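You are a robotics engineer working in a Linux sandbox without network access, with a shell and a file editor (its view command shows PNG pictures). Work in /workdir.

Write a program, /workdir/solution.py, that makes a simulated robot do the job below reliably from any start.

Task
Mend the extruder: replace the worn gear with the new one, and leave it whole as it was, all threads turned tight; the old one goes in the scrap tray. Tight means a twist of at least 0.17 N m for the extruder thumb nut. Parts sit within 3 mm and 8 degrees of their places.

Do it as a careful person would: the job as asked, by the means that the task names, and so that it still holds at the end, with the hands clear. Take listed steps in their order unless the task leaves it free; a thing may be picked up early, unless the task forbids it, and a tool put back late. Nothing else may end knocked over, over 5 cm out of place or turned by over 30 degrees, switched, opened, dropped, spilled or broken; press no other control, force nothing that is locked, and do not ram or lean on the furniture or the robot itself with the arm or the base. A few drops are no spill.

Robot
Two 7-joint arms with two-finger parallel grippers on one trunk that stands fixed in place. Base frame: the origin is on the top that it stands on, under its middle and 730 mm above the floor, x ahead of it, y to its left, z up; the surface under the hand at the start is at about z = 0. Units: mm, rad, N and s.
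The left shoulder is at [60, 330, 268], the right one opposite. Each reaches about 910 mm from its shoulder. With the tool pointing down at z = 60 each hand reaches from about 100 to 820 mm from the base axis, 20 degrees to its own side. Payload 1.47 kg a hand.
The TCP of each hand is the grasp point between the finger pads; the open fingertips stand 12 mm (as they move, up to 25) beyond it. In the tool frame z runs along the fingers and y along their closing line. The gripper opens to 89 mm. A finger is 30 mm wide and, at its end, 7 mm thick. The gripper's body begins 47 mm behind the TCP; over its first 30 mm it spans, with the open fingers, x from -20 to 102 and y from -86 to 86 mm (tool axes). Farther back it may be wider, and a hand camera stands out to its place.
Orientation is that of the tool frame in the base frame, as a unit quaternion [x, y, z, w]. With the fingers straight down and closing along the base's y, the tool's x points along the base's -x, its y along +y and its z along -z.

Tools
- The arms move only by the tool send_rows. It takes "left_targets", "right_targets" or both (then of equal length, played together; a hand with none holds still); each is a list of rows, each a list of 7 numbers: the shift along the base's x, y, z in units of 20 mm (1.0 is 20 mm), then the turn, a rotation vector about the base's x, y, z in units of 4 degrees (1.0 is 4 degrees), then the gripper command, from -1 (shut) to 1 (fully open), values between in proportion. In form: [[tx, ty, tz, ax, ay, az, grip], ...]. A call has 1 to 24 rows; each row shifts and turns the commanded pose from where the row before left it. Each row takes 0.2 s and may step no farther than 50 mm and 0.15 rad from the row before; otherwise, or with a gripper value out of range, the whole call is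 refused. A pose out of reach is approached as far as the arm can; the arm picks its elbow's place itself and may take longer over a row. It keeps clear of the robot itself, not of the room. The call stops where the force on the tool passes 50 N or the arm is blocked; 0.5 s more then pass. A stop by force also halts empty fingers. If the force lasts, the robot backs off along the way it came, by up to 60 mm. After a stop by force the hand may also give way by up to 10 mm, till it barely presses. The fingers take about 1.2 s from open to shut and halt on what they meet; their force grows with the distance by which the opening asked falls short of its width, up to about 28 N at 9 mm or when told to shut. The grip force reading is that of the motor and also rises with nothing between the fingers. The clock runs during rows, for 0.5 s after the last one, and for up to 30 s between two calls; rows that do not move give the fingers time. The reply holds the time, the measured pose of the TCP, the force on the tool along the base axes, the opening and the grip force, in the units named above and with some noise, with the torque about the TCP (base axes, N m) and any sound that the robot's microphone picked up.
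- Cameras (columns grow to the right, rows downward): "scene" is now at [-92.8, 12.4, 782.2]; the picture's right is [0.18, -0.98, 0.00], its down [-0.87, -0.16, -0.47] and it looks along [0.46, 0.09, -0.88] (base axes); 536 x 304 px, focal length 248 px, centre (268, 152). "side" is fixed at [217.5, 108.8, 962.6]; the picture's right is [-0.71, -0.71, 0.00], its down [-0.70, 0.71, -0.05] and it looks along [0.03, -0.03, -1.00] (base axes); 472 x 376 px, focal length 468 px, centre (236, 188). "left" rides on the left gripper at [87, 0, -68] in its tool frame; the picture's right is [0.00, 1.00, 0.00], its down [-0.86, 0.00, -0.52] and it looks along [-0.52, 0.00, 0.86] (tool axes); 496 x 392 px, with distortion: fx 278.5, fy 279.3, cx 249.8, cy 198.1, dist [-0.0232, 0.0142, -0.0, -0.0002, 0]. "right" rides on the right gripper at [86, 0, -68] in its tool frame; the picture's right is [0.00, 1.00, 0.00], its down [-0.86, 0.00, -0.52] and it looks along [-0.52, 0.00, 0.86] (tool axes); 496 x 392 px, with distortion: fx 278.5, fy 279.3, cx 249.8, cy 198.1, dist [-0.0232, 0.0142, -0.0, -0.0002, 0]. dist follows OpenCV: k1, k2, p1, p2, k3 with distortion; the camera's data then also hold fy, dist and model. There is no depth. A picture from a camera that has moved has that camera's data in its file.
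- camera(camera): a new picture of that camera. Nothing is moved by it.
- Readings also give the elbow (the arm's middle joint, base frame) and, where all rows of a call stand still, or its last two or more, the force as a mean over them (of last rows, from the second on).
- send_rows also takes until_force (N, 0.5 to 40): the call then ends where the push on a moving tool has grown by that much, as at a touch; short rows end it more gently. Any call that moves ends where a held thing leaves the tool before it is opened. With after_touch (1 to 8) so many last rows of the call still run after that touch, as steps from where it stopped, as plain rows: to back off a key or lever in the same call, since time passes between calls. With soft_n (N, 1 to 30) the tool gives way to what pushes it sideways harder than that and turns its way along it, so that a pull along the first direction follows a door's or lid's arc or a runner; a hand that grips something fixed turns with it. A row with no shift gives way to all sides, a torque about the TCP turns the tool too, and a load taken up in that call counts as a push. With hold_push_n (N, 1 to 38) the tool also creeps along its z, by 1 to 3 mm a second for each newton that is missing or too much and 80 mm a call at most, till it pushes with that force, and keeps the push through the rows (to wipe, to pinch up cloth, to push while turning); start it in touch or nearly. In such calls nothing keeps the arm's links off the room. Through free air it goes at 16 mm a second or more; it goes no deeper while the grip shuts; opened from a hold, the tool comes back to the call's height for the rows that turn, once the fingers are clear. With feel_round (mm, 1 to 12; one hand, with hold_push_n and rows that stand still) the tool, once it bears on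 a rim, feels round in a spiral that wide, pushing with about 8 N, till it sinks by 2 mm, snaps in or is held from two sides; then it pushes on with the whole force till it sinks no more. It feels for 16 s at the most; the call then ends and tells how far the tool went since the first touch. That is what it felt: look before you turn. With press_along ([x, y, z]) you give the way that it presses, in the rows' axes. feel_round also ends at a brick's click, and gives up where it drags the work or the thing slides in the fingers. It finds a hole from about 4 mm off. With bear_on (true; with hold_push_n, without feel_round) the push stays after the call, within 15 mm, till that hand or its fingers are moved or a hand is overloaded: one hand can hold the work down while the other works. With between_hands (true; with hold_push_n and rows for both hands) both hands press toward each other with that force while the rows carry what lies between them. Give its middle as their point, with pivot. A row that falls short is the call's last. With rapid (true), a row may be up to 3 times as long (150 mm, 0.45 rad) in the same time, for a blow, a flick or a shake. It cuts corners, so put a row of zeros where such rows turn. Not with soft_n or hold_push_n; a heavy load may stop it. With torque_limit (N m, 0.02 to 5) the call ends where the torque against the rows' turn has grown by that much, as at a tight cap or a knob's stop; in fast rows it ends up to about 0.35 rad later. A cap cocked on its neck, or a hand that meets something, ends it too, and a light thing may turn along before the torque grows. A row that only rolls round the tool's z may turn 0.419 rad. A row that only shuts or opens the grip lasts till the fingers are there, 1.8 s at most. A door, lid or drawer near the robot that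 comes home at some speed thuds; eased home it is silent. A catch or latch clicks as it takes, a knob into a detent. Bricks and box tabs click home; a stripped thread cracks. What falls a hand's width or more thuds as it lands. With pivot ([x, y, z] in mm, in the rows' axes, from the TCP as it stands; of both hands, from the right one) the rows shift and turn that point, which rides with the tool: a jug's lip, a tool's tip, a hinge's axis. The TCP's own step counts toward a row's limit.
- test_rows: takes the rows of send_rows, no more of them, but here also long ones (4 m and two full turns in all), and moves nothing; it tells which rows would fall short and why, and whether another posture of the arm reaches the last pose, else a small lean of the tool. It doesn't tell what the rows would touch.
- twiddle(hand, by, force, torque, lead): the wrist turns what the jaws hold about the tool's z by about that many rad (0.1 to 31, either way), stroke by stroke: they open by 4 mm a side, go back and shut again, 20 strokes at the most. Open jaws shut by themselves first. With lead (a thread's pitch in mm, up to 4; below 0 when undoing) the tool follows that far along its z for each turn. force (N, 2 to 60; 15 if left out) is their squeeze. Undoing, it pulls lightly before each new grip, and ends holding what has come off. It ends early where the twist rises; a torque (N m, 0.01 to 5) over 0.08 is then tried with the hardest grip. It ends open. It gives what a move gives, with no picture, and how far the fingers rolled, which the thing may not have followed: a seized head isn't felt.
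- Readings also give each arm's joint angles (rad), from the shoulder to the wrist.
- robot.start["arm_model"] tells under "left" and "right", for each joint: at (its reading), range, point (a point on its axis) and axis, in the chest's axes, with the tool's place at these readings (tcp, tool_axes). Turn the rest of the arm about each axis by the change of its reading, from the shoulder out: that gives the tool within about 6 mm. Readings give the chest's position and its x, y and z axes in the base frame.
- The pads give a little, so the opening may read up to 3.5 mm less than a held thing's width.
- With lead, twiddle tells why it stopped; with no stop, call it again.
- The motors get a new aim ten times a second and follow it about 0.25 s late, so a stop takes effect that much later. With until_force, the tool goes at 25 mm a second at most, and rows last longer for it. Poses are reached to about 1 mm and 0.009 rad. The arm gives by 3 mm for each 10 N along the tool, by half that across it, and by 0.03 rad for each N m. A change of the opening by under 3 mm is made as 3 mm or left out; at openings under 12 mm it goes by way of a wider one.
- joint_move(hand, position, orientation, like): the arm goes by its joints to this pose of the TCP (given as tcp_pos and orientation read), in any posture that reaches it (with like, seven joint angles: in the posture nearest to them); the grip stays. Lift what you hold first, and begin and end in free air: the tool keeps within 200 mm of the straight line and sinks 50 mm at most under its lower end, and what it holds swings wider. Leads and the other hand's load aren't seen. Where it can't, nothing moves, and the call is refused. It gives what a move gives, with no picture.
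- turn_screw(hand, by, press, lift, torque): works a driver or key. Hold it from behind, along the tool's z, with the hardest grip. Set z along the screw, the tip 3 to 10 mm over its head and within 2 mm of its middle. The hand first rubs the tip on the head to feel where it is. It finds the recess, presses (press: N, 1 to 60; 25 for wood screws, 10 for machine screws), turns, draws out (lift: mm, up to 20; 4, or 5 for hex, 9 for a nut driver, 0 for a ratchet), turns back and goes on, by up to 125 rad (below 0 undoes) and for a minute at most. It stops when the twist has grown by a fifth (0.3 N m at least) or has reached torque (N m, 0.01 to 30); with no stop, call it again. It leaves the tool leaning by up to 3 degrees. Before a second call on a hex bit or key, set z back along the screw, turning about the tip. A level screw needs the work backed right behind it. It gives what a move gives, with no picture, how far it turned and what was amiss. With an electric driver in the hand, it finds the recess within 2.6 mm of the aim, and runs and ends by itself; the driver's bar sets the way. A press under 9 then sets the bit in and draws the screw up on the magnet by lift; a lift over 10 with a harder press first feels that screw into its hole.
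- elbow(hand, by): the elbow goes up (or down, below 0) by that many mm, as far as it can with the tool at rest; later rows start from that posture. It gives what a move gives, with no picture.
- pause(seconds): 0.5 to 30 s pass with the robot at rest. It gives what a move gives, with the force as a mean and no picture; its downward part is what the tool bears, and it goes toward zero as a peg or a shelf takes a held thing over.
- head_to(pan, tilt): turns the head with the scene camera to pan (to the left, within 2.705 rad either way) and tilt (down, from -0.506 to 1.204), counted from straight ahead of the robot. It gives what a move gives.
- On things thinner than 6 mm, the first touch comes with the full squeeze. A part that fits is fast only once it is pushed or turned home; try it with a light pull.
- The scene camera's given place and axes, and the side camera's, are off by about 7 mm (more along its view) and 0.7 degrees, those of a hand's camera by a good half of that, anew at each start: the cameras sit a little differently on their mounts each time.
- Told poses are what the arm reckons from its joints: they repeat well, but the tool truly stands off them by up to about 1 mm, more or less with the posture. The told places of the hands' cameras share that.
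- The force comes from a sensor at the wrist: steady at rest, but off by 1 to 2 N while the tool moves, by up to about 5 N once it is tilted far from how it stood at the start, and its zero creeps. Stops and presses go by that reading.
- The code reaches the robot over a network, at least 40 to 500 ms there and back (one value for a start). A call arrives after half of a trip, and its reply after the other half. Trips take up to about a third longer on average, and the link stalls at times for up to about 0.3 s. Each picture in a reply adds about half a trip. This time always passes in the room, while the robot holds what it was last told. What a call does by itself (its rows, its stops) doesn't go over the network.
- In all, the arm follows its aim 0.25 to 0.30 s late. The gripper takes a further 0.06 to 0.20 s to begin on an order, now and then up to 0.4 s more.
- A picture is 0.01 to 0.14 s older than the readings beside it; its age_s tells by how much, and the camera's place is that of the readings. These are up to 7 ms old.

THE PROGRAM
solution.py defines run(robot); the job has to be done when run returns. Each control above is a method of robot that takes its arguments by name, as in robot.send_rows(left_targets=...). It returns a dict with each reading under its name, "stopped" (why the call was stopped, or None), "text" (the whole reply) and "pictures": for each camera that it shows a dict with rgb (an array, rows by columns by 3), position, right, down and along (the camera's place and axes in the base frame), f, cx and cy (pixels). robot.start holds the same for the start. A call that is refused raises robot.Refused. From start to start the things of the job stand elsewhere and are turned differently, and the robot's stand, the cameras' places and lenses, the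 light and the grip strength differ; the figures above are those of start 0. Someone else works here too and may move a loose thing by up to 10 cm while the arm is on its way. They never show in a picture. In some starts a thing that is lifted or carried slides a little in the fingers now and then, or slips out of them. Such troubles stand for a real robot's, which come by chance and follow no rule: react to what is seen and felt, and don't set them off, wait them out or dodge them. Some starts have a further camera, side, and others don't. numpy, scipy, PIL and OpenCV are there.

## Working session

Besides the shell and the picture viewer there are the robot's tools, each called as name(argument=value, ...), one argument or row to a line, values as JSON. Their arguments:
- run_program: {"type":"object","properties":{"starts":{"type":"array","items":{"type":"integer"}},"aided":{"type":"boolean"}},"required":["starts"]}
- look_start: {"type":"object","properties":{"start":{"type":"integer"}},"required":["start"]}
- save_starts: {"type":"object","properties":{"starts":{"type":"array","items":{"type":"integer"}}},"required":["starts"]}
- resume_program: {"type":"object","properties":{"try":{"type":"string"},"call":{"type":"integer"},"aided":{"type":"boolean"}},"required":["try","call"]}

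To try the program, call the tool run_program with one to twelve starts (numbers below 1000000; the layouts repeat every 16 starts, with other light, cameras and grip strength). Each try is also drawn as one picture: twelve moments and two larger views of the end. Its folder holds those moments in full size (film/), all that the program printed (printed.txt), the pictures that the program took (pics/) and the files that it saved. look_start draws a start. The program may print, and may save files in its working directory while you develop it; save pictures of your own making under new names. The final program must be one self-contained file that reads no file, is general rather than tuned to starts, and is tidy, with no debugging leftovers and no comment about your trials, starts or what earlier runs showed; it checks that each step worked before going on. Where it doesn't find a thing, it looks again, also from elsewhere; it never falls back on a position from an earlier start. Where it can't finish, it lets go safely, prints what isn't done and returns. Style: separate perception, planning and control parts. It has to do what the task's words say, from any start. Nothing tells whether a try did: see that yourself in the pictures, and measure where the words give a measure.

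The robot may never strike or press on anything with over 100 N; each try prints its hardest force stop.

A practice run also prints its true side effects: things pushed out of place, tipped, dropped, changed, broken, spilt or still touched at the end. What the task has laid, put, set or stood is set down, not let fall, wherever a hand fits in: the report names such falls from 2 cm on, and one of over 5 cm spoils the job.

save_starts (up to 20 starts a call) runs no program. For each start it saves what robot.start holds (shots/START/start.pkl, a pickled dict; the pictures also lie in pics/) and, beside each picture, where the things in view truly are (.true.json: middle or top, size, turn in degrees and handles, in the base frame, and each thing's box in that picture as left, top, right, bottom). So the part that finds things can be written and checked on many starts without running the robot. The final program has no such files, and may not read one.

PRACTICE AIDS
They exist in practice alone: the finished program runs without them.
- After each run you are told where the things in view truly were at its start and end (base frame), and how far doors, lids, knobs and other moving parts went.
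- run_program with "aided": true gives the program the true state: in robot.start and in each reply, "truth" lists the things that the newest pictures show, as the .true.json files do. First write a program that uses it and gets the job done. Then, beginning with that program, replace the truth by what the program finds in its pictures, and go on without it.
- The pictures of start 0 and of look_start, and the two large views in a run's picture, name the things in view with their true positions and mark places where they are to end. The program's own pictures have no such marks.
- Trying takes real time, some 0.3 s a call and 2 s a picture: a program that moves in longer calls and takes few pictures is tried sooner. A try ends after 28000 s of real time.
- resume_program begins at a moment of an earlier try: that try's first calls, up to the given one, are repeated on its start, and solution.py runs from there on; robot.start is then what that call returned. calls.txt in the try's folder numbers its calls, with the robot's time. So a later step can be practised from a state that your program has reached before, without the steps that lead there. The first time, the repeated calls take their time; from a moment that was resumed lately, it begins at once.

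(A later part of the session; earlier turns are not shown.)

```bash
cd /workdir; cat src/a_head.py src/b_geometry.py src/c_vision.py
```

```text
"""Replaces the extruder's worn gear with the new one.

The right hand takes off the spinner, the thumb nuts and the cover, puts the worn gear in the scrap
tray, fits the new gear and builds the extruder up again. The left hand holds the extruder down while
the spinner is pulled off. Lengths are in mm, forces in N, angles in degrees unless said otherwise.
"""
import re
from contextlib import suppress
from dataclasses import dataclass
from functools import cached_property, lru_cache, partial
from itertools import chain

import cv2
import numpy as np
from scipy.spatial.transform import Rotation

# ======================================================================================
# Geometry: poses, and the shapes of the things and of the hand
# ======================================================================================

UP = np.array([0., 0., 1.])


def heading(angle):
    return np.array([np.cos(np.radians(angle)), np.sin(np.radians(angle)), 0.])


def bearing(vector):
    return float(np.degrees(np.arctan2(vector[1], vector[0])))


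def wrap(angle, period=360.):
    return (angle + period / 2) % period - period / 2


def turn(axis, angle):
    return Rotation.from_rotvec(np.radians(angle) * np.asarray(axis, float)).as_matrix()


def unit(vectors):
    return vectors / np.maximum(np.linalg.norm(vectors, axis=-1, keepdims=True), 1e-9)


def apart(a, b):
    """Distance between two points as seen from above."""
    return float(np.hypot(a[0] - b[0], a[1] - b[1]))


class Pose:
    """A place and three axes (the columns of a rotation matrix)."""

    def __init__(self, place=(0., 0., 0.), axes=None):
        self.place = np.array(place, float)
        self.axes = np.eye(3) if axes is None else np.array(axes, float)

    def __matmul__(self, other):
        return Pose(self.outer(other.place), self.axes @ other.axes)

    def inverse(self):
        return Pose(-self.place @ self.axes, self.axes.T)

    def outer(self, points):
        return np.asarray(points, float) @ self.axes.T + self.place

    def inner(self, points):
        return (np.asarray(points, float) - self.place) @ self.axes

    def shifted(self, by):
        return Pose(self.place + by, self.axes)

    def raised(self, by):
        return self.shifted(by * UP)

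    def at_height(self, z):
        return self.raised(z - self.place[2])

    def spun(self, angle):
        """Turned about its own z."""
        return Pose(self.place, self.axes @ turn(UP, angle))

    def nudged(self, step):
        """Shifted by step[:3] and turned by step[3:], both in its own axes."""
        return self @ Pose(step[:3], Rotation.from_rotvec(step[3:], degrees=True).as_matrix())

    def differs(self, other):
        """By how much, as the distance plus the angle between the two."""
        angle = np.degrees(Rotation.from_matrix(self.axes.T @ other.axes).magnitude())
        return float(np.linalg.norm(self.place - other.place) + angle)

    @property
    def yaw(self):
        return bearing(self.axes[:, 0])

    @property
    def tilt(self):
        return float(np.degrees(np.arccos(np.clip(self.axes[2, 2], -1., 1.))))


def upright(place, yaw=0.):
    return Pose(place, turn(UP, yaw))


def rectangle(length, width):
    corners = np.array([[1, -1], [1, 1], [-1, 1], [-1, -1], [1, -1]]) * [length / 2, width / 2]
    sides = [np.linspace(a, b, int(np.linalg.norm(b - a) / 2.5) + 1, endpoint=False)
             for a, b in zip(corners, corners[1:])]
    return np.vstack(sides)


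def circle(radius, lobes=0, depth=0., count=48):
    angles = np.linspace(0., 2 * np.pi, count, endpoint=False)
    radii = radius - depth * np.abs(np.sin(lobes * angles / 2)) ** 1.2
    return radii[:, None] * np.c_[np.cos(angles), np.sin(angles)]


class Prism:
    """An outline drawn out along z. With a colour, its contour is looked for in pictures."""

    def __init__(self, outline, bottom, top, colour=None, at=(0., 0.)):
        self.outline = outline + at
        self.bottom, self.top, self.colour = bottom, top, colour
        along = unit(np.roll(self.outline, -1, 0) - self.outline)
        self.middles = (np.roll(self.outline, -1, 0) + self.outline) / 2
        self.tangents = np.c_[along, np.zeros(len(along))]
        self.normals = np.cross(self.tangents, UP)
        hull = cv2.approxPolyDP(cv2.convexHull(self.outline.astype(np.float32)), 0.25, True)[:, 0]
        sides = unit(np.cross(np.c_[np.roll(hull, -1, 0) - hull, np.zeros(len(hull))], UP))
        self.corners = np.array([[x, y, z] for x, y in hull for z in (bottom, top)])
        self.middle = (self.corners.min(0) + self.corners.max(0)) / 2
        self.radius = np.linalg.norm(self.corners - self.middle, axis=1).max()
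        self.planes = np.vstack([sides, UP, -UP])
        self.offsets = np.r_[(sides[:, :2] * hull).sum(1), top, -bottom]

    def distance(self, points):
        """How far the points lie outside; a little too low off the edges."""
        return (points @ self.planes.T - self.offsets).max(-1)

    def hides(self, points, eye, margin):
        """Which of the points have the prism, grown by the margin, between them and the eye."""
        outside = points @ self.planes.T - self.offsets - margin
        change = (eye - points) @ self.planes.T
        crossing = -outside / np.where(np.abs(change) < 1e-9, 1e-9, change)
        enters = np.where(change < 0, crossing, 0.).max(1).clip(0., None)
        leaves = np.where(change >= 0, crossing, 1.).min(1).clip(None, 1.)
        return enters < leaves

    def contour(self, eye):
        """Points, tangents and outward directions of the contour that the eye sees."""
        facing = ((eye[:2] - self.middles) * self.normals[:, :2]).sum(1) > 0
        points, tangents, outward = [], [], []
        for z, normal in ((self.top, UP), (self.bottom, -UP)):
            rim = facing != ((eye[2] - z) * normal[2] > 0)
            points.append(np.c_[self.middles[rim], np.full(rim.sum(), z)])
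            tangents.append(self.tangents[rim])
            outward.append(unit(self.normals[rim] + normal))
        heights = np.arange(self.bottom + 1., self.top - 0.5, 1.5)
        ahead, sight = self.outline.mean(0) - eye[:2], self.outline - eye[:2]
        angles = np.arctan2(sight @ [-ahead[1], ahead[0]], sight @ ahead)
        if np.ptp(angles) < 2.:
            for i, side in ((angles.argmax(), 1.), (angles.argmin(), -1.)):
                points.append(np.c_[np.tile(self.outline[i], (len(heights), 1)), heights])
                tangents.append(np.tile(UP, (len(heights), 1)))
                outward.append(np.tile(side * unit(np.cross(UP, [*sight[i], 0.])), (len(heights), 1)))
        points, tangents, outward = map(np.vstack, (points, tangents, outward))
        clear = ~self.hides(points + 1.6 * outward, eye, -0.2)
        return points[clear], tangents[clear], outward[clear]


class Hole:
    """The mouth of a bore in a face that looks up (side 1) or down (side -1)."""
    colour = 'dark'

    def __init__(self, radius, z, side=1, at=(0., 0.)):
        self.ring = Prism(circle(radius, count=24), z, z, at=at)
        self.z, self.side = z, side

    def hides(self, points, eye, margin):
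        return np.zeros(len(points), bool)

    def contour(self, eye):
        points = np.c_[self.ring.middles, np.full(len(self.ring.middles), self.z)]
        open_to_view = unit(eye - points)[:, 2] * self.side > 0.35
        return points[open_to_view], self.ring.tangents[open_to_view], self.ring.normals[open_to_view]


@dataclass(frozen=True, eq=False)
class Shape:
    """A loose thing about its middle; it looks the same again after a turn by period about its z."""
    colour: str
    length: float
    width: float
    height: float
    period: float
    pieces: list

    @cached_property
    def body(self):
        return Prism(self.pieces[0].outline, -self.height / 2, self.height / 2)


STUDS = (36., -36.)
SPINNER = Shape('green', 25., 25., 15., 60., [Prism(circle(13., 6, 1.8), -7.5, 7.5, 'green'), Hole(2.6, -7.5, -1)])
NUT = Shape('orange', 25., 25., 13., 30.,
            [Prism(circle(12.5, 12, 0.9, 72), -3.6, 6.4, 'orange'), Hole(3., 6.4), Hole(3., -6.5, -1)])
COVER = Shape('white', 92., 34., 8., 180., [Prism(rectangle(92., 34.2), -4., 4., 'white')]
              + [Hole(3.3, 4., at=(x, 0.)) for x in (0., *STUDS)])
NEW_GEAR = Shape('brass', 18., 18., 20., 0.,
                 [Prism(circle(9.), -2., 10., 'brass'), Prism(circle(8.5), -9.8, -2., 'brass'),
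                  Hole(2.6, 10.), Hole(2.6, -10., -1)])
WORN_GEAR = Shape('dark', 18., 18., 20., 0., [Prism(circle(9.), -10., 10., 'dark')])
TRAY = Shape('red', 100., 80., 22., 180., [Prism(rectangle(100., 80.), -11., 11., 'red')])
TRAY_FLOOR = -7.
TRAY_WALLS = [Prism(rectangle(100., 80.), -11., TRAY_FLOOR),
              *[Prism(rectangle(100., 3.), -11., 11., at=(0., y)) for y in (38.5, -38.5)],
              *[Prism(rectangle(3., 80.), -11., 11., at=(x, 0.)) for x in (48.5, -48.5)]]

SHAFT_TOP = 99.
THREAD, PITCH = 6., 1.
FOOT = Prism(rectangle(130., 100.), 0., 12.)
BASE = Prism(rectangle(130.2, 100.2), 11., 12., 'blue')
LEVER_KNOB = np.array([-17., -39., 76.])
EXTRUDER = [BASE,
            Prism(rectangle(90.5, 44.4), 53.7, 57.7, 'red'),
            Prism(rectangle(52., 52.), 12., 24.),
            Prism(rectangle(43., 43.), 24., 54.),
            Prism(rectangle(14., 68.), 58., 64., at=(-17., -14.)),
            Prism(rectangle(12., 16.), 58., 76., at=LEVER_KNOB[:2]),
            Prism(rectangle(6., 30.), 61., 68., at=(-7., 28.)),
            *[Prism(circle(3.), 58., SHAFT_TOP, at=(x, 0.)) for x in (0., *STUDS)],
            *[Prism(circle(5.5), 58., 80., at=(x, 0.)) for x in STUDS]]


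def mounted(pieces, pose=None):
    return [(piece, pose or Pose()) for piece in pieces]


TRUNK = [Prism(circle(45.), 0., 600.), *[Prism(circle(65.), 0., 330., at=(60., y)) for y in (330., -330.)]]
WRIST = np.array([0., 0., -245.])
HAND_BULK = Prism(rectangle(220., 180.), -340., -25., at=(30., 0.))


def tip_reach(opening):
    """How far the fingertips stand beyond the TCP."""
    return float(np.interp(opening, (0., 18., 25., 34., 45., 60., 89.), (24.6, 25.3, 25.3, 24.7, 23.5, 21., 12.3)))


def hand_pose(place, yaw, lean=0.):
    """Fingers down, camera opposite to the heading yaw; leaning towards that heading lifts the camera."""
    return Pose(place, turn(UP, yaw) @ turn((0., 1., 0.), 180. + lean))


def hand_yaw(tool):
    return bearing(tool.axes[:, 1]) - 90.


@lru_cache
def finger_pieces(opening):
    """Both fingers with their links, in the tool's axes."""
    tip = tip_reach(opening)
    steps = ((7.5, -18., 0.), (13., -45., -17.), (27., -60., -41.), (45., -75., -55.))
    return [Prism(rectangle(29., thickness), tip + back, tip + front, at=(0., side * (opening + thickness) / 2))
            for side in (1., -1.) for thickness, back, front in steps]


@lru_cache
def hand_pieces(opening):
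    """The whole hand, in the tool's axes."""
    body = Prism(rectangle(44., min(opening + 100., 172.)), -77., -47.)
    camera = Prism(rectangle(104., 60.), -100., -47., at=(52., 0.))
    return [*finger_pieces(opening), body, camera, Prism(circle(50.), -260., -77.)]
# ======================================================================================
# Perception: pictures, and the fitting of shapes to them
# ======================================================================================

CELL = 2.
GRID = np.stack(np.broadcast_arrays(np.arange(20., 680., CELL)[:, None], np.arange(-420., 520., CELL), 0.), -1)
COLOUR_LEVEL = {'blue': 0.16, 'green': 0.09, 'red': 0.3, 'orange': 0.3, 'brass': 0.42}
PATCH_LEVELS = {'blue': (0.14, 0.22), 'green': (0.12, 0.2), 'red': (0.27, 0.42), 'orange': (0.42, 0.56),
                'brass': (0.4, 0.58), 'white': (2.55, 2.75), 'dark': (-2.4, -2.2)}


def ramp(values, low, high):
    return np.clip((values - low) / (high - low), 0., 1.)


def balanced(rgb):
    """The picture, smoothed a little, with its greys made neutral and of a fixed brightness."""
    image = cv2.GaussianBlur(rgb.astype(np.float32), (0, 0), 0.6)
    pixels = image[::4, ::4].reshape(-1, 3)
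    high, low = pixels.max(1), pixels.min(1)
    greys = pixels[(high - low < 0.2 * high) & (high > 70) & (high < 245)]
    if len(greys) < 100:
        return image
    cast = np.median(greys / greys.mean(1, keepdims=True), 0)
    return (image / cast * 160. / np.clip(np.median(greys), 110., 200.)).astype(np.float32)


def colour_score(image, colour):
    """How much each pixel is of that colour, from 0 to about 1."""
    r, g, b = np.moveaxis(image, -1, 0)
    if colour == 'blue':
        return ((b - np.maximum(r, g)) / (b + 20.)).clip(0.)
    if colour == 'green':
        return ((g - np.maximum(r, b)) / (g + 20.)).clip(0.)
    if colour == 'white':
        return np.log(np.minimum(np.minimum(r, g), b) + 20.) / 2
    if colour == 'dark':
        return -np.log(np.maximum(np.maximum(r, g), b) + 20.) / 2
    strength = ((r - b) / (r + 15.)).clip(0.)
    hue = (g - b) / np.maximum(r - b, 1.)
    if colour == 'red':
        return strength * ramp(hue, 0.22, 0.12)
    if colour == 'orange':
        return strength * ramp(hue, 0.12, 0.24) * ramp(hue, 0.58, 0.48)
    return strength * ramp(hue, 0.44, 0.54) * ramp(hue, 1.1, 0.9)


def told_pose(picture):
    axes = Rotation.from_matrix(np.array([picture[key] for key in ('right', 'down', 'along')]).T)
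    return Pose(picture['position'], axes.as_matrix())


class View:
    """One picture with its camera; for a hand's camera also the tool's pose and opening."""

    def __init__(self, picture, tool=None, opening=0., correction=None):
        self.image = balanced(picture['rgb'])
        self.told = told_pose(picture)
        self.camera = self.told @ (correction or Pose())
        self.focal = np.array([picture['f'], picture.get('fy', picture['f'])], float)
        self.centre = np.array([picture['cx'], picture['cy']], float)
        self.radial = np.array(picture.get('dist', (0., 0.))[:2], float)
        self.tool, self.opening = tool, round(opening * 2) / 2
        self.scores = {}

    def score(self, colour):
        if colour not in self.scores:
            self.scores[colour] = colour_score(self.image, colour).astype(np.float32)
        return self.scores[colour]

    def bulge(self, flat):
        square = np.minimum((flat ** 2).sum(-1, keepdims=True), 2.)
        return 1. + self.radial[0] * square + self.radial[1] * square ** 2

    def project(self, points, camera=None):
        local = (camera or self.camera).inner(points)
        flat = local[..., :2] / np.maximum(local[..., 2:], 1.)
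        return flat * self.bulge(flat) * self.focal + self.centre

    def on_level(self, pixels, z):
        """Where the rays through these pixels meet the height z."""
        seen = (np.asarray(pixels, float) - self.centre) / self.focal
        flat = seen / self.bulge(seen / self.bulge(seen))
        rays = np.concatenate([flat, np.ones_like(flat[..., :1])], -1) @ self.camera.axes.T
        return self.camera.place + rays * (z - self.camera.place[2]) / np.minimum(rays[..., 2:], -0.02)

    def shows(self, points, border=3.):
        """Which of the points lie in the picture and not behind a finger."""
        pixels = self.project(points)
        shown = ((pixels > border) & (pixels < np.array(self.image.shape[1::-1]) - 1 - border)).all(-1)
        if self.tool is not None:
            local, eye = self.tool.inner(points), self.tool.inner(self.camera.place)
            for piece in finger_pieces(self.opening):
                shown &= ~piece.hides(local, eye, 1.)
        return shown

    def sample(self, plane, pixels):
        pixels = np.asarray(pixels, np.float32)
        return cv2.remap(plane, pixels[..., 0], pixels[..., 1], cv2.INTER_LINEAR, borderMode=cv2.BORDER_REPLICATE)

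    def plan(self, plane, z, solids=()):
        """A picture plane redrawn on the grid at height z, and the cells that no finger or solid hides."""
        clear = np.ones(self.image.shape[:2], np.uint8)
        fingers = [] if self.tool is None else mounted(finger_pieces(self.opening), self.tool)
        for piece, pose in [*fingers, *solids]:
            corners = pose.outer(piece.corners)
            if self.camera.inner(corners)[:, 2].min() > 5.:
                cv2.fillConvexPoly(clear, cv2.convexHull(self.project(corners).astype(np.int32)), 0)
        clear = cv2.erode(clear, np.ones((7, 7), np.uint8), borderValue=0)
        pixels = self.project(GRID + z * UP)
        return self.sample(plane, pixels), self.sample(clear, pixels) > 0


def find_edges(view, colour, pixels, normals, reach):
    """Along each normal, the offset in pixels at which the colour ends; nan where it doesn't."""
    steps = np.arange(-reach - 2., reach + 2.01, 0.5)
    line = pixels[:, None] + normals[:, None] * steps[:, None]
    score, rgb = view.sample(view.score(colour), line), view.sample(view.image, line)
    inside, drop = score[:, :-8], score[:, :-8] - score[:, 8:]
    slope = np.linalg.norm(rgb[:, 5:-3] - rgb[:, 3:-5], axis=2)
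    if colour in COLOUR_LEVEL:
        plausible = (inside > COLOUR_LEVEL[colour]) & (drop > 0.25 * inside)
    else:
        plausible = drop > (0.02 if colour == 'white' else 0.12)
    strength = np.sqrt(slope * drop.clip(0.)) * plausible * np.exp(-0.5 * (steps[4:-4] / reach) ** 2)
    rows, best = np.arange(len(pixels)), strength.argmax(1)
    middle = best.clip(1, strength.shape[1] - 2)
    before, peak, after = (strength[rows, middle + k] for k in (-1, 0, 1))
    fine = 0.25 * (before - after) / np.minimum(before - 2 * peak + after, -1e-9)
    return np.where((peak > 0) & (best == middle), steps[4:-4][middle] + fine.clip(-0.25, 0.25), np.nan)


@dataclass
class Edges:
    """Points of a model's contour in one view, and where the picture has them."""
    view: View
    points: np.ndarray
    normals: np.ndarray
    found: np.ndarray
    colours: np.ndarray

    def misses(self, pose, camera=None):
        return ((self.view.project(pose.outer(self.points), camera) - self.found) * self.normals).sum(1)


def trace(view, model, pose, reach, others=()):
    """Looks for the visible contour of a model, a list of (piece, pose), near where it should be."""
    eye = view.camera.place
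    scene = [(piece, pose @ mount) for piece, mount in model] + list(others)
    gathered = [(np.zeros((0, 3)), np.zeros((0, 2)), np.zeros((0, 2)), np.zeros(0, str))]
    for piece, placed in scene[:len(model)]:
        if piece.colour is None:
            continue
        points, tangents, outward = piece.contour(placed.inner(eye))
        points, tangents, outward = placed.outer(points), tangents @ placed.axes.T, outward @ placed.axes.T
        clear = view.shows(points + 0.7 * outward, reach + 3.)
        for other, where in scene:
            if (other, where) != (piece, placed) and clear.any():
                touching = isinstance(piece, Hole) and np.allclose(where.place, placed.place)
                clear &= ~other.hides(where.inner(points), where.inner(eye), -0.3 if touching else 0.8)
        if not clear.any():
            continue
        points, tangents, outward = points[clear], tangents[clear], outward[clear]
        pixels = view.project(points)
        normals = unit(view.project(points + 0.1 * tangents) - pixels)[:, ::-1] * [1., -1.]
        normals *= np.sign(((view.project(points + 0.1 * outward) - pixels) * normals).sum(1, keepdims=True) + 1e-9)
        offsets = find_edges(view, piece.colour, pixels, normals, reach)
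        gathered.append((pose.inner(points), normals, pixels + normals * offsets[:, None],
                         np.full(len(points), piece.colour)))
    return Edges(view, *map(np.concatenate, zip(*gathered)))


@dataclass
class Fit:
    pose: Pose
    support: float
    count: int
    correction: Pose = None

    @property
    def good(self):
        return self.count >= 12 and self.support >= 0.6

    @property
    def merit(self):
        return self.count * (2 * self.support - 1)


def fit(views, model, pose, freedom, reaches=(6., 3., 2.), others=(), camera_freedom=(0.,) * 6):
    """Moves the model until its contour lies on the pictures' edges.

    freedom is how far the pose may be off, along and about its own axes; camera_freedom is the same
    for the camera on its mount. The support is the share of the contour that the pictures bear out.
    """
    spread = np.array([*freedom, *camera_freedom], float)
    free = spread > 0
    start, mount = pose, views[0].told.inverse() @ views[0].camera
    correction, values = mount, np.zeros(free.sum())

    def unpack(values):
        step = np.zeros(12)
        step[free] = values * spread[free]
        return start.nudged(step[:6]), mount.nudged(step[6:])

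    def misses(edges, pose, correction):
        return np.concatenate([e.misses(pose, e.view.told @ correction) for e in edges])

    def cost(values, edges, weights):
        return np.r_[weights * np.nan_to_num(misses(edges, *unpack(values))), 2. * values]

    for reach in reaches:
        edges = [trace(view, model, pose, reach, others) for view in views]
        for _ in range(3 if free.any() else 0):
            weights = np.nan_to_num(1. / np.hypot(1., misses(edges, pose, correction) / (0.25 * reach)))
            here = cost(values, edges, weights)
            slopes = np.array([cost(values + d, edges, weights) - here for d in 0.01 * np.eye(len(values))]) / 0.01
            values = values - np.linalg.solve(slopes @ slopes.T, slopes @ here)
            pose, correction = unpack(values)
        for view in views:
            view.camera = view.told @ correction
    off = np.abs(misses(edges, pose, correction))
    return Fit(pose, float((off < 1.2).sum() / max(len(off), 1)), len(off), correction)


def scan(view, colour, z, length, width, allowed=True, solids=(), most=3):
    """The places at height z that look most like a patch of that colour and size, best first."""
    likeness = ramp(view.score(colour), *PATCH_LEVELS[colour])
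    plan, seen = view.plan(likeness * (view.score('red') < 0.25) if colour == 'dark' else likeness, z, solids)
    plan = np.where(seen, plan, np.median(plan[seen]) if seen.any() else 0.).astype(np.float32)
    rim = 0.15 * width + 6.
    size = int((np.hypot(length, width) / 2 + rim) / CELL) + 2
    steps = np.arange(-size, size + 1) * CELL
    offsets = np.stack(np.broadcast_arrays(steps[:, None], steps, 0.), -1)
    yaws = np.arange(0., 180., 6.) if length > width else [0.]
    scores = []
    for yaw in yaws:
        beyond = (np.abs(offsets @ turn(UP, yaw))[..., :2] - [length / 2, width / 2]).max(-1)
        inside, around = beyond < 0, (beyond >= 0) & (beyond < rim)
        scores.append(cv2.filter2D(plan, -1, (inside / inside.sum() - around / around.sum()).astype(np.float32)))
    best, which = np.max(scores, 0) * allowed, np.argmax(scores, 0)
    found = []
    while len(found) < most and best.max() > 0.17:
        cell = np.unravel_index(best.argmax(), best.shape)
        found.append(upright(GRID[cell] + z * UP, yaws[which[cell]]))
        best[np.linalg.norm(GRID - GRID[cell], axis=-1) < 0.9 * width] = 0.
    return found


def teeth_side(views, pose):
    """Which half of a gear shows the stripes of its teeth: 1 for +z, -1 for -z, 0 if unclear."""
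    angles = np.radians(np.arange(-50., 50.1))
    window = np.cos(1.8 * angles) ** 2
    waves = np.exp(1j * np.array([[20.], [22.], [24.]]) * angles) * window / window.sum()
    energy = {1: 1e-6, -1: 1e-6}
    for view in views:
        around = angles + np.radians(bearing(pose.inner(view.camera.place)))
        for side in energy:
            heights = side * np.arange(2., 7.6, 0.5)[:, None]
            band = pose.outer(np.stack(np.broadcast_arrays(8.6 * np.cos(around), 8.6 * np.sin(around), heights), -1))
            if view.shows(band.reshape(-1, 3)).mean() < 0.98:
                return 0
            light = np.log(view.sample(view.image, view.project(band)).sum(-1) + 30.).mean(0)
            energy[side] += (np.abs(waves @ (light - np.polyval(np.polyfit(angles, light, 2), angles))) ** 2).mean()
    return int(energy[1] > 5 * energy[-1]) - int(energy[-1] > 5 * energy[1])
```

```bash
cd /workdir; cat src/d_scene.py src/e_plan.py
```

```text
# ======================================================================================
# Perception: what is where
# ======================================================================================

BOARD_TOP = 9.


def disc(radius):
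    size = 2 * int(radius / CELL) + 1
    return cv2.getStructuringElement(cv2.MORPH_ELLIPSE, (size, size))


def opened(mask, radius):
    return cv2.morphologyEx(mask.astype(np.uint8), cv2.MORPH_OPEN, disc(radius)) > 0


def closed(mask, radius):
    return cv2.morphologyEx(mask.astype(np.uint8), cv2.MORPH_CLOSE, disc(radius)) > 0


def patches(mask, least_area):
    _, labels, stats, _ = cv2.connectedComponentsWithStats(mask.astype(np.uint8))
    return mask & (stats[labels, cv2.CC_STAT_AREA] * CELL ** 2 >= least_area)


def signed_distance(mask):
    """For each cell, how far it lies outside the mask."""
    outside, inside = (cv2.distanceTransform(m.astype(np.uint8), cv2.DIST_L2, 5) for m in (~mask, mask))
    return np.minimum(outside, 200.) * CELL - np.minimum(inside, 200.) * CELL


class Ground:
    """A map of the table top: bare, covered by a wooden board, or cluttered by something else."""

    def __init__(self):
        self.seen, self.bare, self.wood = (np.zeros(GRID.shape[:2], bool) for _ in range(3))
        self.measure()

    def add(self, view, solids):
        high, low = view.image.max(-1), view.image.min(-1)
        r, g, b = np.moveaxis(view.image, -1, 0)
        light = np.log(high + 30.)
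        rough = np.abs(cv2.GaussianBlur(light, (0, 0), 1.) - cv2.GaussianBlur(light, (0, 0), 2.5))
        hue = (g - b) / np.maximum(r - b, 1.)
        warm = r - b > np.interp(r, (190., 235.), (0.15, 0.06)) * (r + 15.)
        brown = warm & (r - b < 0.5 * r) & (hue > 0.3) & (hue < 0.9) & (r > 90.)
        grey = (high - low < 0.16 * (high + 15.)) & (high > 60.) & (rough < 0.022) & ~brown
        bare, seen = view.plan(grey.astype(np.uint8), 0., solids)
        wood, wood_seen = view.plan(brown.astype(np.uint8), BOARD_TOP, solids)
        near = np.linalg.norm((GRID - view.camera.place)[..., :2], axis=-1) < 1.5 * view.camera.place[2]
        self.seen |= seen & near
        self.bare |= patches(opened((bare > 0) & seen & near, 12.), 9000.)
        self.wood |= patches(opened((wood > 0) & wood_seen & near, 6.), 1500.)
        self.measure()

    def measure(self):
        self.to_wood = signed_distance(closed(self.wood, 16.))
        self.to_clutter = signed_distance(patches(opened(self.seen & ~closed(self.bare | self.wood, 20.), 10.), 4000.))
        self.to_covered = signed_distance(~self.bare | self.wood)

    @staticmethod
    def at(plane, points):
        cells = np.round((np.asarray(points)[..., :2] - GRID[0, 0, :2]) / CELL).astype(int)
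        return plane[cells[..., 0].clip(0, plane.shape[0] - 1), cells[..., 1].clip(0, plane.shape[1] - 1)]


SEATED, HELD, LOOSE, LOST = 'seated', 'held', 'loose', 'lost'
FLIP = Pose(axes=turn((1., 0., 0.), 180.))


@dataclass(eq=False)
class Part:
    """A part of the extruder, and where it is now."""
    name: str
    shape: Shape
    seat: Pose           # its place on the extruder
    tips: float          # height of the fingertips over its middle in a grasp
    rest: float = 0.     # how far over its seat it comes to rest before it is fastened
    state: str = SEATED
    rise: float = 0.     # seated: how far over its seat it stands
    pose: Pose = None    # held: in the tool's frame; loose: in the base frame; lost: where it was last
    outline: Pose = None  # held: how the camera saw it in the tool's frame just after the grasp


class Scene:
    """What is known of the things on the table, kept up to date from views."""

    def __init__(self):
        self.extruder = self.tray = None
        self.correction = Pose()
        self.ground = Ground()
        self.spinner = Part('spinner', SPINNER, Pose((0., 0., 97.5)), -4.8, 1.5)
        self.nuts = [Part(f'thumb nut {i + 1}', NUT, Pose((x, 0., 94.5)), -2.3, THREAD) for i, x in enumerate(STUDS)]
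        self.cover = Part('cover', COVER, Pose((0., 0., 84.)), -2.2)
        self.worn = Part('worn gear', WORN_GEAR, Pose((0., 0., 68.)), 1.)
        self.new = Part('new gear', NEW_GEAR, Pose((0., 0., 68.)), 1., state=LOST)
        self.parts = [self.spinner, *self.nuts, self.cover, self.worn, self.new]

    def pose_of(self, part, tool=None):
        """In the base frame; None if that isn't known."""
        if part.state == SEATED and self.extruder is not None:
            return self.extruder @ part.seat.raised(part.rise)
        if part.state == HELD and tool is not None:
            return tool @ part.pose
        return part.pose if part.state == LOOSE else None

    def bodies(self, tool=None, without=()):
        """The parts whose place is known, as (piece, pose); what is held only if the tool is given."""
        placed = [(part.shape.body, self.pose_of(part, tool)) for part in self.parts if part not in without]
        return [(body, pose) for body, pose in placed if pose is not None]

    def solids(self, tool=None, without=()):
        """The same with the extruder and the tray."""
        found = self.bodies(tool, without)
        if self.tray is not None and TRAY not in without:
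            found += mounted(TRAY_WALLS, self.tray)
        if self.extruder is not None and EXTRUDER not in without:
            found += mounted([FOOT, *EXTRUDER[1:]], self.extruder)
        return found

    def fit_extruder(self, view, guess, reaches):
        seated = [part for part in self.parts if part.state == SEATED]
        others = [(part.shape.body, guess @ part.seat.raised(part.rise)) for part in seated]
        others += self.solids(view.tool, [EXTRUDER, *seated])
        return fit([view], mounted(EXTRUDER), guess, (8., 8., 0., 0., 0., 5.), reaches, others)

    def track_extruder(self, view):
        """Follows small shifts of the extruder; false if it isn't about where it was."""
        found = self.fit_extruder(view, self.extruder, (6., 3., 2.))
        if found.good and found.count >= 40:
            self.extruder = found.pose
        return found.good and found.count >= 40

    def find_extruder(self, view, near):
        """Looks for the blue base, and tells its ends apart by the black lever."""
        for patch in scan(view, 'blue', BASE.top, 130., 100., within(near, 70.)):
            guess = patch.at_height(0. if self.extruder is None else self.extruder.place[2])
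            found = self.fit_extruder(view, lever_first([view], guess), (10., 6., 4., 2.))
            if found.count >= 40 and found.support >= 0.5:
                self.extruder = found.pose
                return True
        return False

    def calibrate(self, views):
        """Finds the camera's true place on the hand, and the whole extruder, from views all around it."""
        model = mounted(EXTRUDER)
        for part in (self.spinner, *self.nuts, self.cover):
            model += mounted(part.shape.pieces[:2 if part.shape is NUT else 1], part.seat)
        found = fit(views, model, lever_first(views, self.extruder), (8., 8., 0.5, 0.2, 0.2, 4.),
                    (12., 8., 5., 3., 2., 2.), camera_freedom=(4., 4., 6., 0.5, 0.5, 0.5))
        if found.support >= 0.7:
            self.extruder, self.correction = found.pose, found.correction
        return found.support >= 0.7

    def track_tray(self, view, guess):
        """Fits the tray near the guess; false if it isn't about there."""
        level = upright(guess.place, guess.yaw).at_height(BOARD_TOP + TRAY.height / 2)
        found = fit([view], mounted(TRAY.pieces), level, (6., 6., 2., 3., 3., 5.), (10., 6., 4., 3., 3.),
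                    self.solids(view.tool, [TRAY]))
        if found.count >= 40 and found.support >= 0.45:
            self.tray = upright(found.pose.place, found.pose.yaw)
        return found.count >= 40 and found.support >= 0.45

    def find_tray(self, view, near):
        found = scan(view, 'red', 24., TRAY.length, TRAY.width, within(near, 70.), self.solids(view.tool, [TRAY]))
        return any(self.track_tray(view, patch) for patch in found)

    def lies_in_tray(self, part, view):
        """Looks for something dark within the tray's red rim, and takes it for the part."""
        dark = (view.score('red') < 0.25) & (view.image.max(-1) < 130.)
        plan, seen = view.plan(dark.astype(np.uint8), self.tray.place[2] + TRAY.height / 2)
        inside = (np.abs(self.tray.inner(GRID)[..., :2]) < [47., 37.]).all(-1)
        blob = opened((plan > 0) & seen & inside, 6.)
        if blob.any():
            part.state, part.pose = LOOSE, upright(GRID[blob].mean(0)).at_height(self.tray.place[2] + 3.)
        return blob.any()

    def fit_part(self, part, views, guess, freedom, reaches=(6., 3., 2.)):
        """Fits a part near the guess, trying other turns of its lobes if the first doesn't suit."""
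        nearby = self.solids(views[0].tool, [part])
        others = [(piece, pose) for piece, pose in nearby if not passes_through(piece, pose, guess)]
        pieces = [piece for piece in part.shape.pieces if len(others) == len(nearby) or isinstance(piece, Prism)]
        lobed, best = 0. < part.shape.period < 180., None
        for spin in np.arange(3 if lobed else 1) * part.shape.period / 3:
            found = fit(views, mounted(pieces), guess.spun(spin),
                        (*freedom[:5], 8. if lobed else freedom[5] * bool(part.shape.period)), reaches, others)
            best = found if best is None or found.merit > best.merit + 2. else best
            if best.support > 0.9:
                break
        return best

    def fit_level(self, part, view, guess):
        """Fits a part that can only have shifted sideways and turned about the vertical."""
        steep = np.abs(guess.axes[2])
        return self.fit_part(part, [view], guess, (*(4. * (steep < 0.7)), *(4. * (steep >= 0.7))))

    def track_loose(self, part, view):
        """Follows small shifts of a loose part; false if it isn't about where it was."""
        found = self.fit_level(part, view, part.pose)
        if found.good and found.support >= 0.7:
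            part.pose = teeth_down(part, [view], found.pose)
        return found.good and found.support >= 0.7

    def fit_held(self, part, view):
        """Finds how a part sits between the fingers that have just shut on it."""
        level = self.fit_level(part, view, view.tool @ part.pose)
        if level.good:
            part.pose = view.tool.inverse() @ level.pose
            part.outline = self.held_outline(part, view, part.pose)
        return level.good and part.outline is not None

    def held_outline(self, part, view, guess):
        found = self.fit_part(part, [view], view.tool @ guess, (3., 3., 3., 6., 6., 3.))
        return view.tool.inverse() @ found.pose if found.good else None

    def has_slid(self, part, view):
        """Whether a part has moved in the fingers since the grasp."""
        now = self.held_outline(part, view, part.outline)
        if now is None:
            return True
        change = part.outline.inverse() @ now
        return np.linalg.norm(change.place) > 1.5 or change.tilt > 4.

    def sightings(self, part, view, allowed, z=12.):
        """Patches of the part's colour that no other known thing accounts for."""
        others = self.bodies(view.tool, [part])
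        if part.shape.colour in ('dark', 'brass'):
            others += mounted(EXTRUDER[2:7], self.extruder)
        return scan(view, part.shape.colour, z, part.shape.length, part.shape.width, allowed, others, 4)

    def identify(self, part, views, near):
        """Finds how a loose part lies near a place, from two views; false if it isn't there."""
        if len(views) < 2:
            return False
        fits = []
        twins = [views[1].project(patch.place) for patch in self.sightings(part, views[1], within(near, 80.))]
        for patch in self.sightings(part, views[0], within(near, 60.))[:2] if twins else ():
            pixel = views[0].project(patch.place)
            pair = min(((views[0].on_level(pixel, z), views[1].on_level(twin, z))
                        for twin in twins for z in np.arange(3., 105., 1.5)), key=lambda pair: apart(*pair))
            if apart(*pair) < 12.:
                level = upright((pair[0] + pair[1]) / 2, patch.yaw)
                fits += [self.fit_part(part, views, level @ Pose(axes=axes), (4., 4., 4., *freedom), (8., 5., 3., 2.))
                         for axes, freedom in resting_ways(part.shape)]
        if not fits:
            return False
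        best = max(fits, key=lambda found: found.merit)
        if best.support < 0.8:
            leaning = self.fit_part(part, views, best.pose, (4., 4., 4., 15., 15., 15.), (8., 6., 4., 3., 2.))
            best = leaning if leaning.support > best.support + 0.1 else best
        if best.good:
            part.state, part.pose = LOOSE, settled(part, teeth_down(part, views, best.pose))
        return best.good

    def rise_of(self, part, view):
        """How far the part stands over its seat; None if the view doesn't show it there."""
        seat = self.extruder @ part.seat
        fits = [self.fit_part(part, [view], seat.raised(rise), (0.3, 0.3, 3., 0., 0., 3.)) for rise in {0., part.rest}]
        best = max(fits, key=lambda found: found.merit)
        return seat.inner(best.pose.place)[2] if best.count >= 12 and best.support >= 0.45 else None


def within(place, radius):
    return np.linalg.norm(GRID[..., :2] - np.asarray(place)[:2], axis=-1) < radius


def lever_first(views, extruder):
    """The extruder's pose, turned end for end if that is where the black lever shows."""
    ways = [extruder, extruder.spun(180.)]
    knobs = np.array([[way.outer(LEVER_KNOB) for way in ways]])
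    return ways[sum(view.sample(view.score('dark'), view.project(knobs))[0] for view in views).argmax()]


def teeth_down(part, views, pose):
    """The pose, with a gear's z pointing away from its teeth."""
    return pose @ FLIP if part.shape is NEW_GEAR and teeth_side(views, pose) > 0 else pose


def lowest(part, pose):
    return pose.outer(part.shape.body.corners)[:, 2].min()


def settled(part, pose):
    """The pose, resting on the table, a board or the tray's floor if it is about at the height of one."""
    drops = np.array([0., BOARD_TOP, BOARD_TOP + TRAY.height / 2 + TRAY_FLOOR]) - lowest(part, pose)
    drop = min(drops, key=abs)
    return pose.raised(drop) if abs(drop) < 4. else pose


def passes_through(piece, pose, part_pose):
    """Whether a piece is a stud or the shaft that a part sits on."""
    return piece.top == SHAFT_TOP and piece.distance(pose.inner(part_pose.place)) < 2.


def resting_ways(shape):
    """The ways in which a part can lie on a level top, each with its freedom to turn."""
    ways = [(np.eye(3), (0., 0., 8.))]
    if shape in (NUT, SPINNER):
        ways.append((FLIP.axes, (0., 0., 8.)))
    if shape is not COVER:
        yaws = np.arange(0., 360. if shape in (NUT, SPINNER) else 180., 45.)
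        ways += [(turn(UP, yaw) @ turn((0., 1., 0.), 90.), (20., 0., 0.)) for yaw in yaws]
    return ways
# ======================================================================================
# Planning: routes, and choices of poses for a hand as lists of (cost, pose)
# ======================================================================================

CARRY = 150.
ABOVE_ALL = 320.
MOST_LEAN = 68.
FARTHEST = 520.


@lru_cache
def hand_points(opening):
    """Points all over the hand, in the tool's axes; closest together on the fingertips."""
    points = []
    for piece in hand_pieces(opening):
        spacing = 3. if piece.top > 0. else 12.
        ring = piece.outline[::int(spacing / 3)]
        for z in np.linspace(piece.bottom, piece.top, int(min(piece.top - piece.bottom, 90.) / (spacing + 2.)) + 2):
            points.append(np.c_[ring, np.full(len(ring), z)])
        for share in (0.3, 0.65):
            points.append(np.c_[share * ring + (1 - share) * ring.mean(0), np.full(len(ring), piece.top)])
    return np.vstack(points)


def gaps(scene, tool, opening, solids):
    """How far the hand stays from the table and the solids, and how far also from what is only mapped.

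    Heights are known best and count fourfold. Clutter, whose height is unknown, counts as a steep heap.
    """
    ground, points = scene.ground, tool.outer(hand_points(round(opening)))
    z, to_clutter = points[:, 2], ground.at(ground.to_clutter, points)
    sure = 4. * z.min()
    for piece, pose in [*solids, *mounted(TRUNK)]:
        near = points[np.linalg.norm(points - pose.outer(piece.middle), axis=1) < piece.radius + 15.]
        sure = piece.distance(pose.inner(near)).min(initial=sure)
    boards = np.maximum(ground.at(ground.to_wood, points), 4. * (z - BOARD_TOP))
    heaps = np.maximum(to_clutter, (z - np.minimum(25. - 2. * to_clutter, 260.)) / 2)
    return sure, min(sure, boards.min(), heaps.min())


def with_risk(scene, options, opening, solids, wanted=12., least=-2.):
    """Adds to each cost what the lack of room costs, and leaves out the poses that would hit a solid."""
    rooms = [gaps(scene, pose, opening, solids) for _, pose in options]
    return [(cost + (12. * max(1. - likely / wanted, 0.)) ** 2, pose)
            for (cost, pose), (sure, likely) in zip(options, rooms) if sure > least]


def outwards(points):
    """How far points lie out from the robot, ahead of it or to its right."""
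    return np.hypot(points[..., 0], np.minimum(points[..., 1], 0.))


def overreach(tool, opening):
    """How far the hand stands out past the working space, where walls and furniture aren't mapped."""
    corners = np.vstack([piece.corners for piece in hand_pieces(round(opening))])
    return max(outwards(tool.outer(corners)).max() - FARTHEST, 0.)


def strain(tool, opening, shoulder, least_span):
    """What a pose costs for overreaching, for stretching the arm, or for folding it till its elbow swings out."""
    span = np.linalg.norm(tool.outer(WRIST) - shoulder)
    return (overreach(tool, opening) / 4.) ** 2 + ((span - np.clip(span, least_span, 600.)) / 10.) ** 2


def overhead(pose, height=CARRY):
    return pose.at_height(max(pose.place[2], height))


def rolls(start, angle, step=94.):
    """Poses that turn a hand with its fingers down by that angle about the vertical."""
    return [start.spun(-part) for part in np.linspace(0., angle, int(abs(angle) / step) + 2)[1:]]


def swing(shoulder, start, end):
    """How far the whole arm turns about its shoulder between two places."""
    return wrap(bearing(end - shoulder) - bearing(start - shoulder))


def routes(scene, start, goal, twist, opening, shoulder, other_hand):
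    """Ways up, across and down, with the wrist's twist made at the goal, at the start or at a hub."""
    solids = [*scene.solids(), (HAND_BULK, other_hand)]
    least = min(5., *(gaps(scene, overhead(end), opening, solids)[1] for end in (start, goal)))
    farthest = max(overreach(end, opening) for end in (start, goal)) + 30.
    for height in (CARRY, ABOVE_ALL):
        first, last = overhead(start, height), overhead(goal, height)
        for place in (last.place, first.place, np.array([340., 0.3 * shoulder[1], max(first.place[2], 200.)])):
            turning = hand_pose(place, hand_yaw(start) + swing(shoulder, start.place, place))
            route = [first, turning, *rolls(turning, twist), last, goal]
            passed = [pose for a, b in zip(route, route[1:-1]) for pose in steps(a, b, 40., 30.)]
            if all(gaps(scene, pose, opening, solids)[1] >= least and overreach(pose, opening) <= farthest
                   for pose in passed):
                yield route


def steps(start, end, stride, rate=None):
    """Even steps from pose to pose; the hand may roll about its own z faster than it turns otherwise."""
    shift = end.place - start.place
    spin = Rotation.from_matrix(start.axes.T @ end.axes).as_rotvec(degrees=True)
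    rolling = np.linalg.norm(shift) < 0.2 and np.linalg.norm(spin[:2]) < 0.01
    count = int(max(np.linalg.norm(shift) / stride, np.linalg.norm(spin) / (rate or (23.6 if rolling else 8.3)))) + 1
    return [Pose(start.place + share * shift, start.nudged([0., 0., 0., *(share * spin)]).axes)
            for share in np.arange(1, count + 1) / count]


def viewing_poses(scene, point, height, opening, used=()):
    """Poses from which the hand's camera sees a point, best from another side than the poses used."""
    options, solids = [], scene.solids()
    for lift, cost in ((0., 0.), (55., 25.), (max(ABOVE_ALL - height, 110.), 70.)):
        back = max(0.4 * (height + lift - point[2]) - 60., 0.)
        for yaw in range(0, 360, 30):
            pose = hand_pose([*(point - back * heading(yaw))[:2], height + lift], yaw)
            alike = sum(max(1. - abs(wrap(yaw - hand_yaw(other))) * len(used) ** 0.6 / 170., 0.) for other in used)
            eye = pose.outer((86., 0., -68.))
            hidden = any(piece.hides(at.inner([point]), at.inner(eye), 4.)[0] for piece, at in solids
                         if piece.distance(at.inner(point)) > 4.) and point[2] < 40.
            options.append((cost + 100. * alike + 40. * hidden, pose))
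    return with_risk(scene, options, opening, solids)


def open_width(part):
    return part.shape.width + 12.


def grasp_poses(scene, part):
    """Grasps from above. A part that lies is best taken with its top towards the camera and off the pads'
    middle, since the hand can then lean over to stand it up."""
    pose, tips = scene.pose_of(part), part.tips
    if part.state == SEATED:
        yaws = [(0., pose.yaw + a) for a in range(0, 360, 30 if part.shape is NUT else 180)]
        offsets = [(0., 0.)]
    elif pose.tilt < 8. or part.shape is COVER:
        yaws = [(0.1 * abs(wrap(a, 180.)) * (part.shape is SPINNER), pose.yaw + a)
                for a in range(0, 360, 180 if part.shape is COVER else 15)]
        offsets = [(0., 0.), (25., 4.), (25., -4.), (50., 8.), (50., -8.)]
    else:
        tips = max(-5., lowest(part, pose) + 3. - pose.place[2])
        away = bearing(-pose.axes[:, 2])
        yaws = [(0., away), (90., away + 180.), (130., away + 90.), (130., away - 90.)]
        yaws = [(0., a) for a in range(0, 360, 30)] if pose.tilt > 172. else yaws
        offsets = [(0., 9.), (10., 11.), (10., 7.), (90., 0.), (100., -8.)]
    middle = pose.place + (tips + tip_reach(part.shape.width)) * UP
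    return [(first + second, hand_pose(middle - offset * heading(yaw), yaw))
            for first, yaw in yaws for second, offset in offsets]


def held_squarely(part):
    """Whether a held part can go on its seat as it is; a nut has to lie on the axis that the hand rolls about."""
    return (FLIP @ part.pose).tilt < 8. and (part.shape is not NUT or np.hypot(*part.pose.place[:2]) < 2.)


def seating_poses(scene, part):
    """Poses that bring a held part to its seat, best turned as it was."""
    seat, period = scene.extruder @ part.seat, part.shape.period
    if part.shape in (COVER, SPINNER):
        natural = seat.yaw - (hand_pose((0., 0., 0.), 0.) @ part.pose).yaw
        yaws = [(60. * (spin != 0.), natural + spin) for spin in np.arange(0., 360., period)]
    else:
        yaws = [(0., seat.yaw + a) for a in range(0, 360, 30 if part.shape is NUT else 180)]
    return [(cost, hand_pose(seat.place - hand_pose((0., 0., 0.), yaw).outer(part.pose.place), yaw))
            for cost, yaw in yaws]


def free_spots(scene, part, shoulders):
    """Bare places near the extruder with room all around, and where the hand may turn as it likes."""
    cells, radius, least = GRID[::5, ::5].reshape(-1, 3), part.shape.width / 2, part.shape.length / 2 + 10.
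    cells = cells[scene.ground.at(scene.ground.to_covered, cells) > least]
    bare = scene.ground.at(scene.ground.to_covered, cells) - radius
    costs = 0.08 * np.linalg.norm(cells - scene.extruder.place, axis=1) + 1.5 * (30. - bare).clip(0.)
    for piece, pose in scene.solids(without=[part]):
        gap = piece.distance(pose.inner(cells + pose.outer(piece.middle)[2] * UP))
        costs += 2. * ((60. if piece is FOOT else 35.) + radius - gap).clip(0.) + 1000. * (gap < least)
    own, other = (np.linalg.norm((cells - shoulder)[:, :2], axis=1) for shoulder in shoulders)
    costs += 0.5 * np.clip([own - 560., 330. - own], 0., None).sum(0)
    costs += np.clip([220. - np.linalg.norm(cells, axis=1), outwards(cells) - 450., 290. - other], 0., None).sum(0)
    costs += 0.3 * (70. - scene.ground.at(scene.ground.to_clutter, cells)).clip(0.)
    spots = []
    while len(spots) < 6 and costs.min(initial=1000.) < 1000.:
        spots.append((costs.min(), cells[costs.argmin()]))
        costs = costs + 1000. * (np.linalg.norm(cells - spots[-1][1], axis=1) < 35.)
    return spots


def set_down_poses(scene, part, spots, right_it):
    """Poses that rest a held part on one of the spots, with the hand leaning if that stands the part up."""
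    top = part.pose.axes[:, 2]
    needed = np.degrees(np.arctan2(top[0], -top[2]))
    lean = min(needed % 360., MOST_LEAN) if needed > 0. or needed < -160. else needed * (needed > -20.)
    leans = [(0., lean), (150., 0.)] if right_it and abs(top[1]) < 0.5 and abs(needed) > 3. else [(0., 0.)]
    options = []
    for first, lean in leans:
        for yaw in range(0, 360, 30):
            tool = hand_pose((0., 0., 0.), yaw, lean)
            held = tool @ part.pose
            options += [(first + second, tool.shifted(spot - [*held.place[:2], lowest(part, held)]))
                        for second, spot in spots]
    return with_risk(scene, options, open_width(part), scene.solids())


def scrapping_poses(scene, part):
    """Poses that rest a held part in the tray; where that overhangs its board, on the side that doesn't."""
    spots = [(0.4 * np.hypot(x, y), scene.tray.outer((x, y, TRAY_FLOOR)))
             for x, y in ((0., 0.), (18., 0.), (-18., 0.), (0., 10.), (0., -10.))]
    borne = [(cost + max(scene.ground.at(scene.ground.to_covered, spot), -70.), spot) for cost, spot in spots]
    return set_down_poses(scene, part, borne, False)


def holding_poses(scene, shoulder, working_hand):
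    """Poses in which shut fingers bear on the extruder's base, as far in from its edge as there is room."""
    spots = [(-min(65. - abs(x), 50. - abs(y)), scene.extruder.outer((x, y, BASE.top)))
             for x in (-54., -46., -38., 0., 38., 46., 54.) for y in (-39., 0., 39.) if abs(x) + abs(y) > 0.]
    solids = [(piece, pose) for piece, pose in scene.solids() if piece is not FOOT] + working_hand
    homeward, options = bearing(shoulder - scene.extruder.place), []
    for yaw in [yaw for yaw in scene.extruder.yaw + np.arange(0., 360., 30.) if abs(wrap(yaw - homeward)) < 120.]:
        for lean, twist in ((50., 90.), (50., -90.), (35., 90.), (35., -90.), (28., 180.), (16., 180.)):
            tool = hand_pose((0., 0., 0.), yaw, lean).spun(twist)
            tips = tool.outer(np.vstack([piece.corners for piece in finger_pieces(0.)]))
            contact = tips[tips[:, 2] < tips[:, 2].min() + 0.5].mean(0)
            wrist = scene.extruder.place - 300. * tool.axes[:, 2]
            awkward = 0.15 * abs(wrap(yaw - homeward)) + 0.2 * max(220. - wrist[0], 0.)
            poses = [(cost + awkward, tool.shifted(spot - contact)) for cost, spot in spots]
            roomy = [option for option in with_risk(scene, poses, 0., solids, 6., 4.)
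                     if gaps(scene, option[1].raised(8.), 0., solids)[0] > 3.]
            options += sorted(roomy, key=lambda option: option[0])[:1]
    return options


def backed_off(pose):
    """Where a leaning hand comes in from."""
    return pose.shifted(140. * heading(bearing(-pose.axes[:, 2])) + 60. * UP)
```

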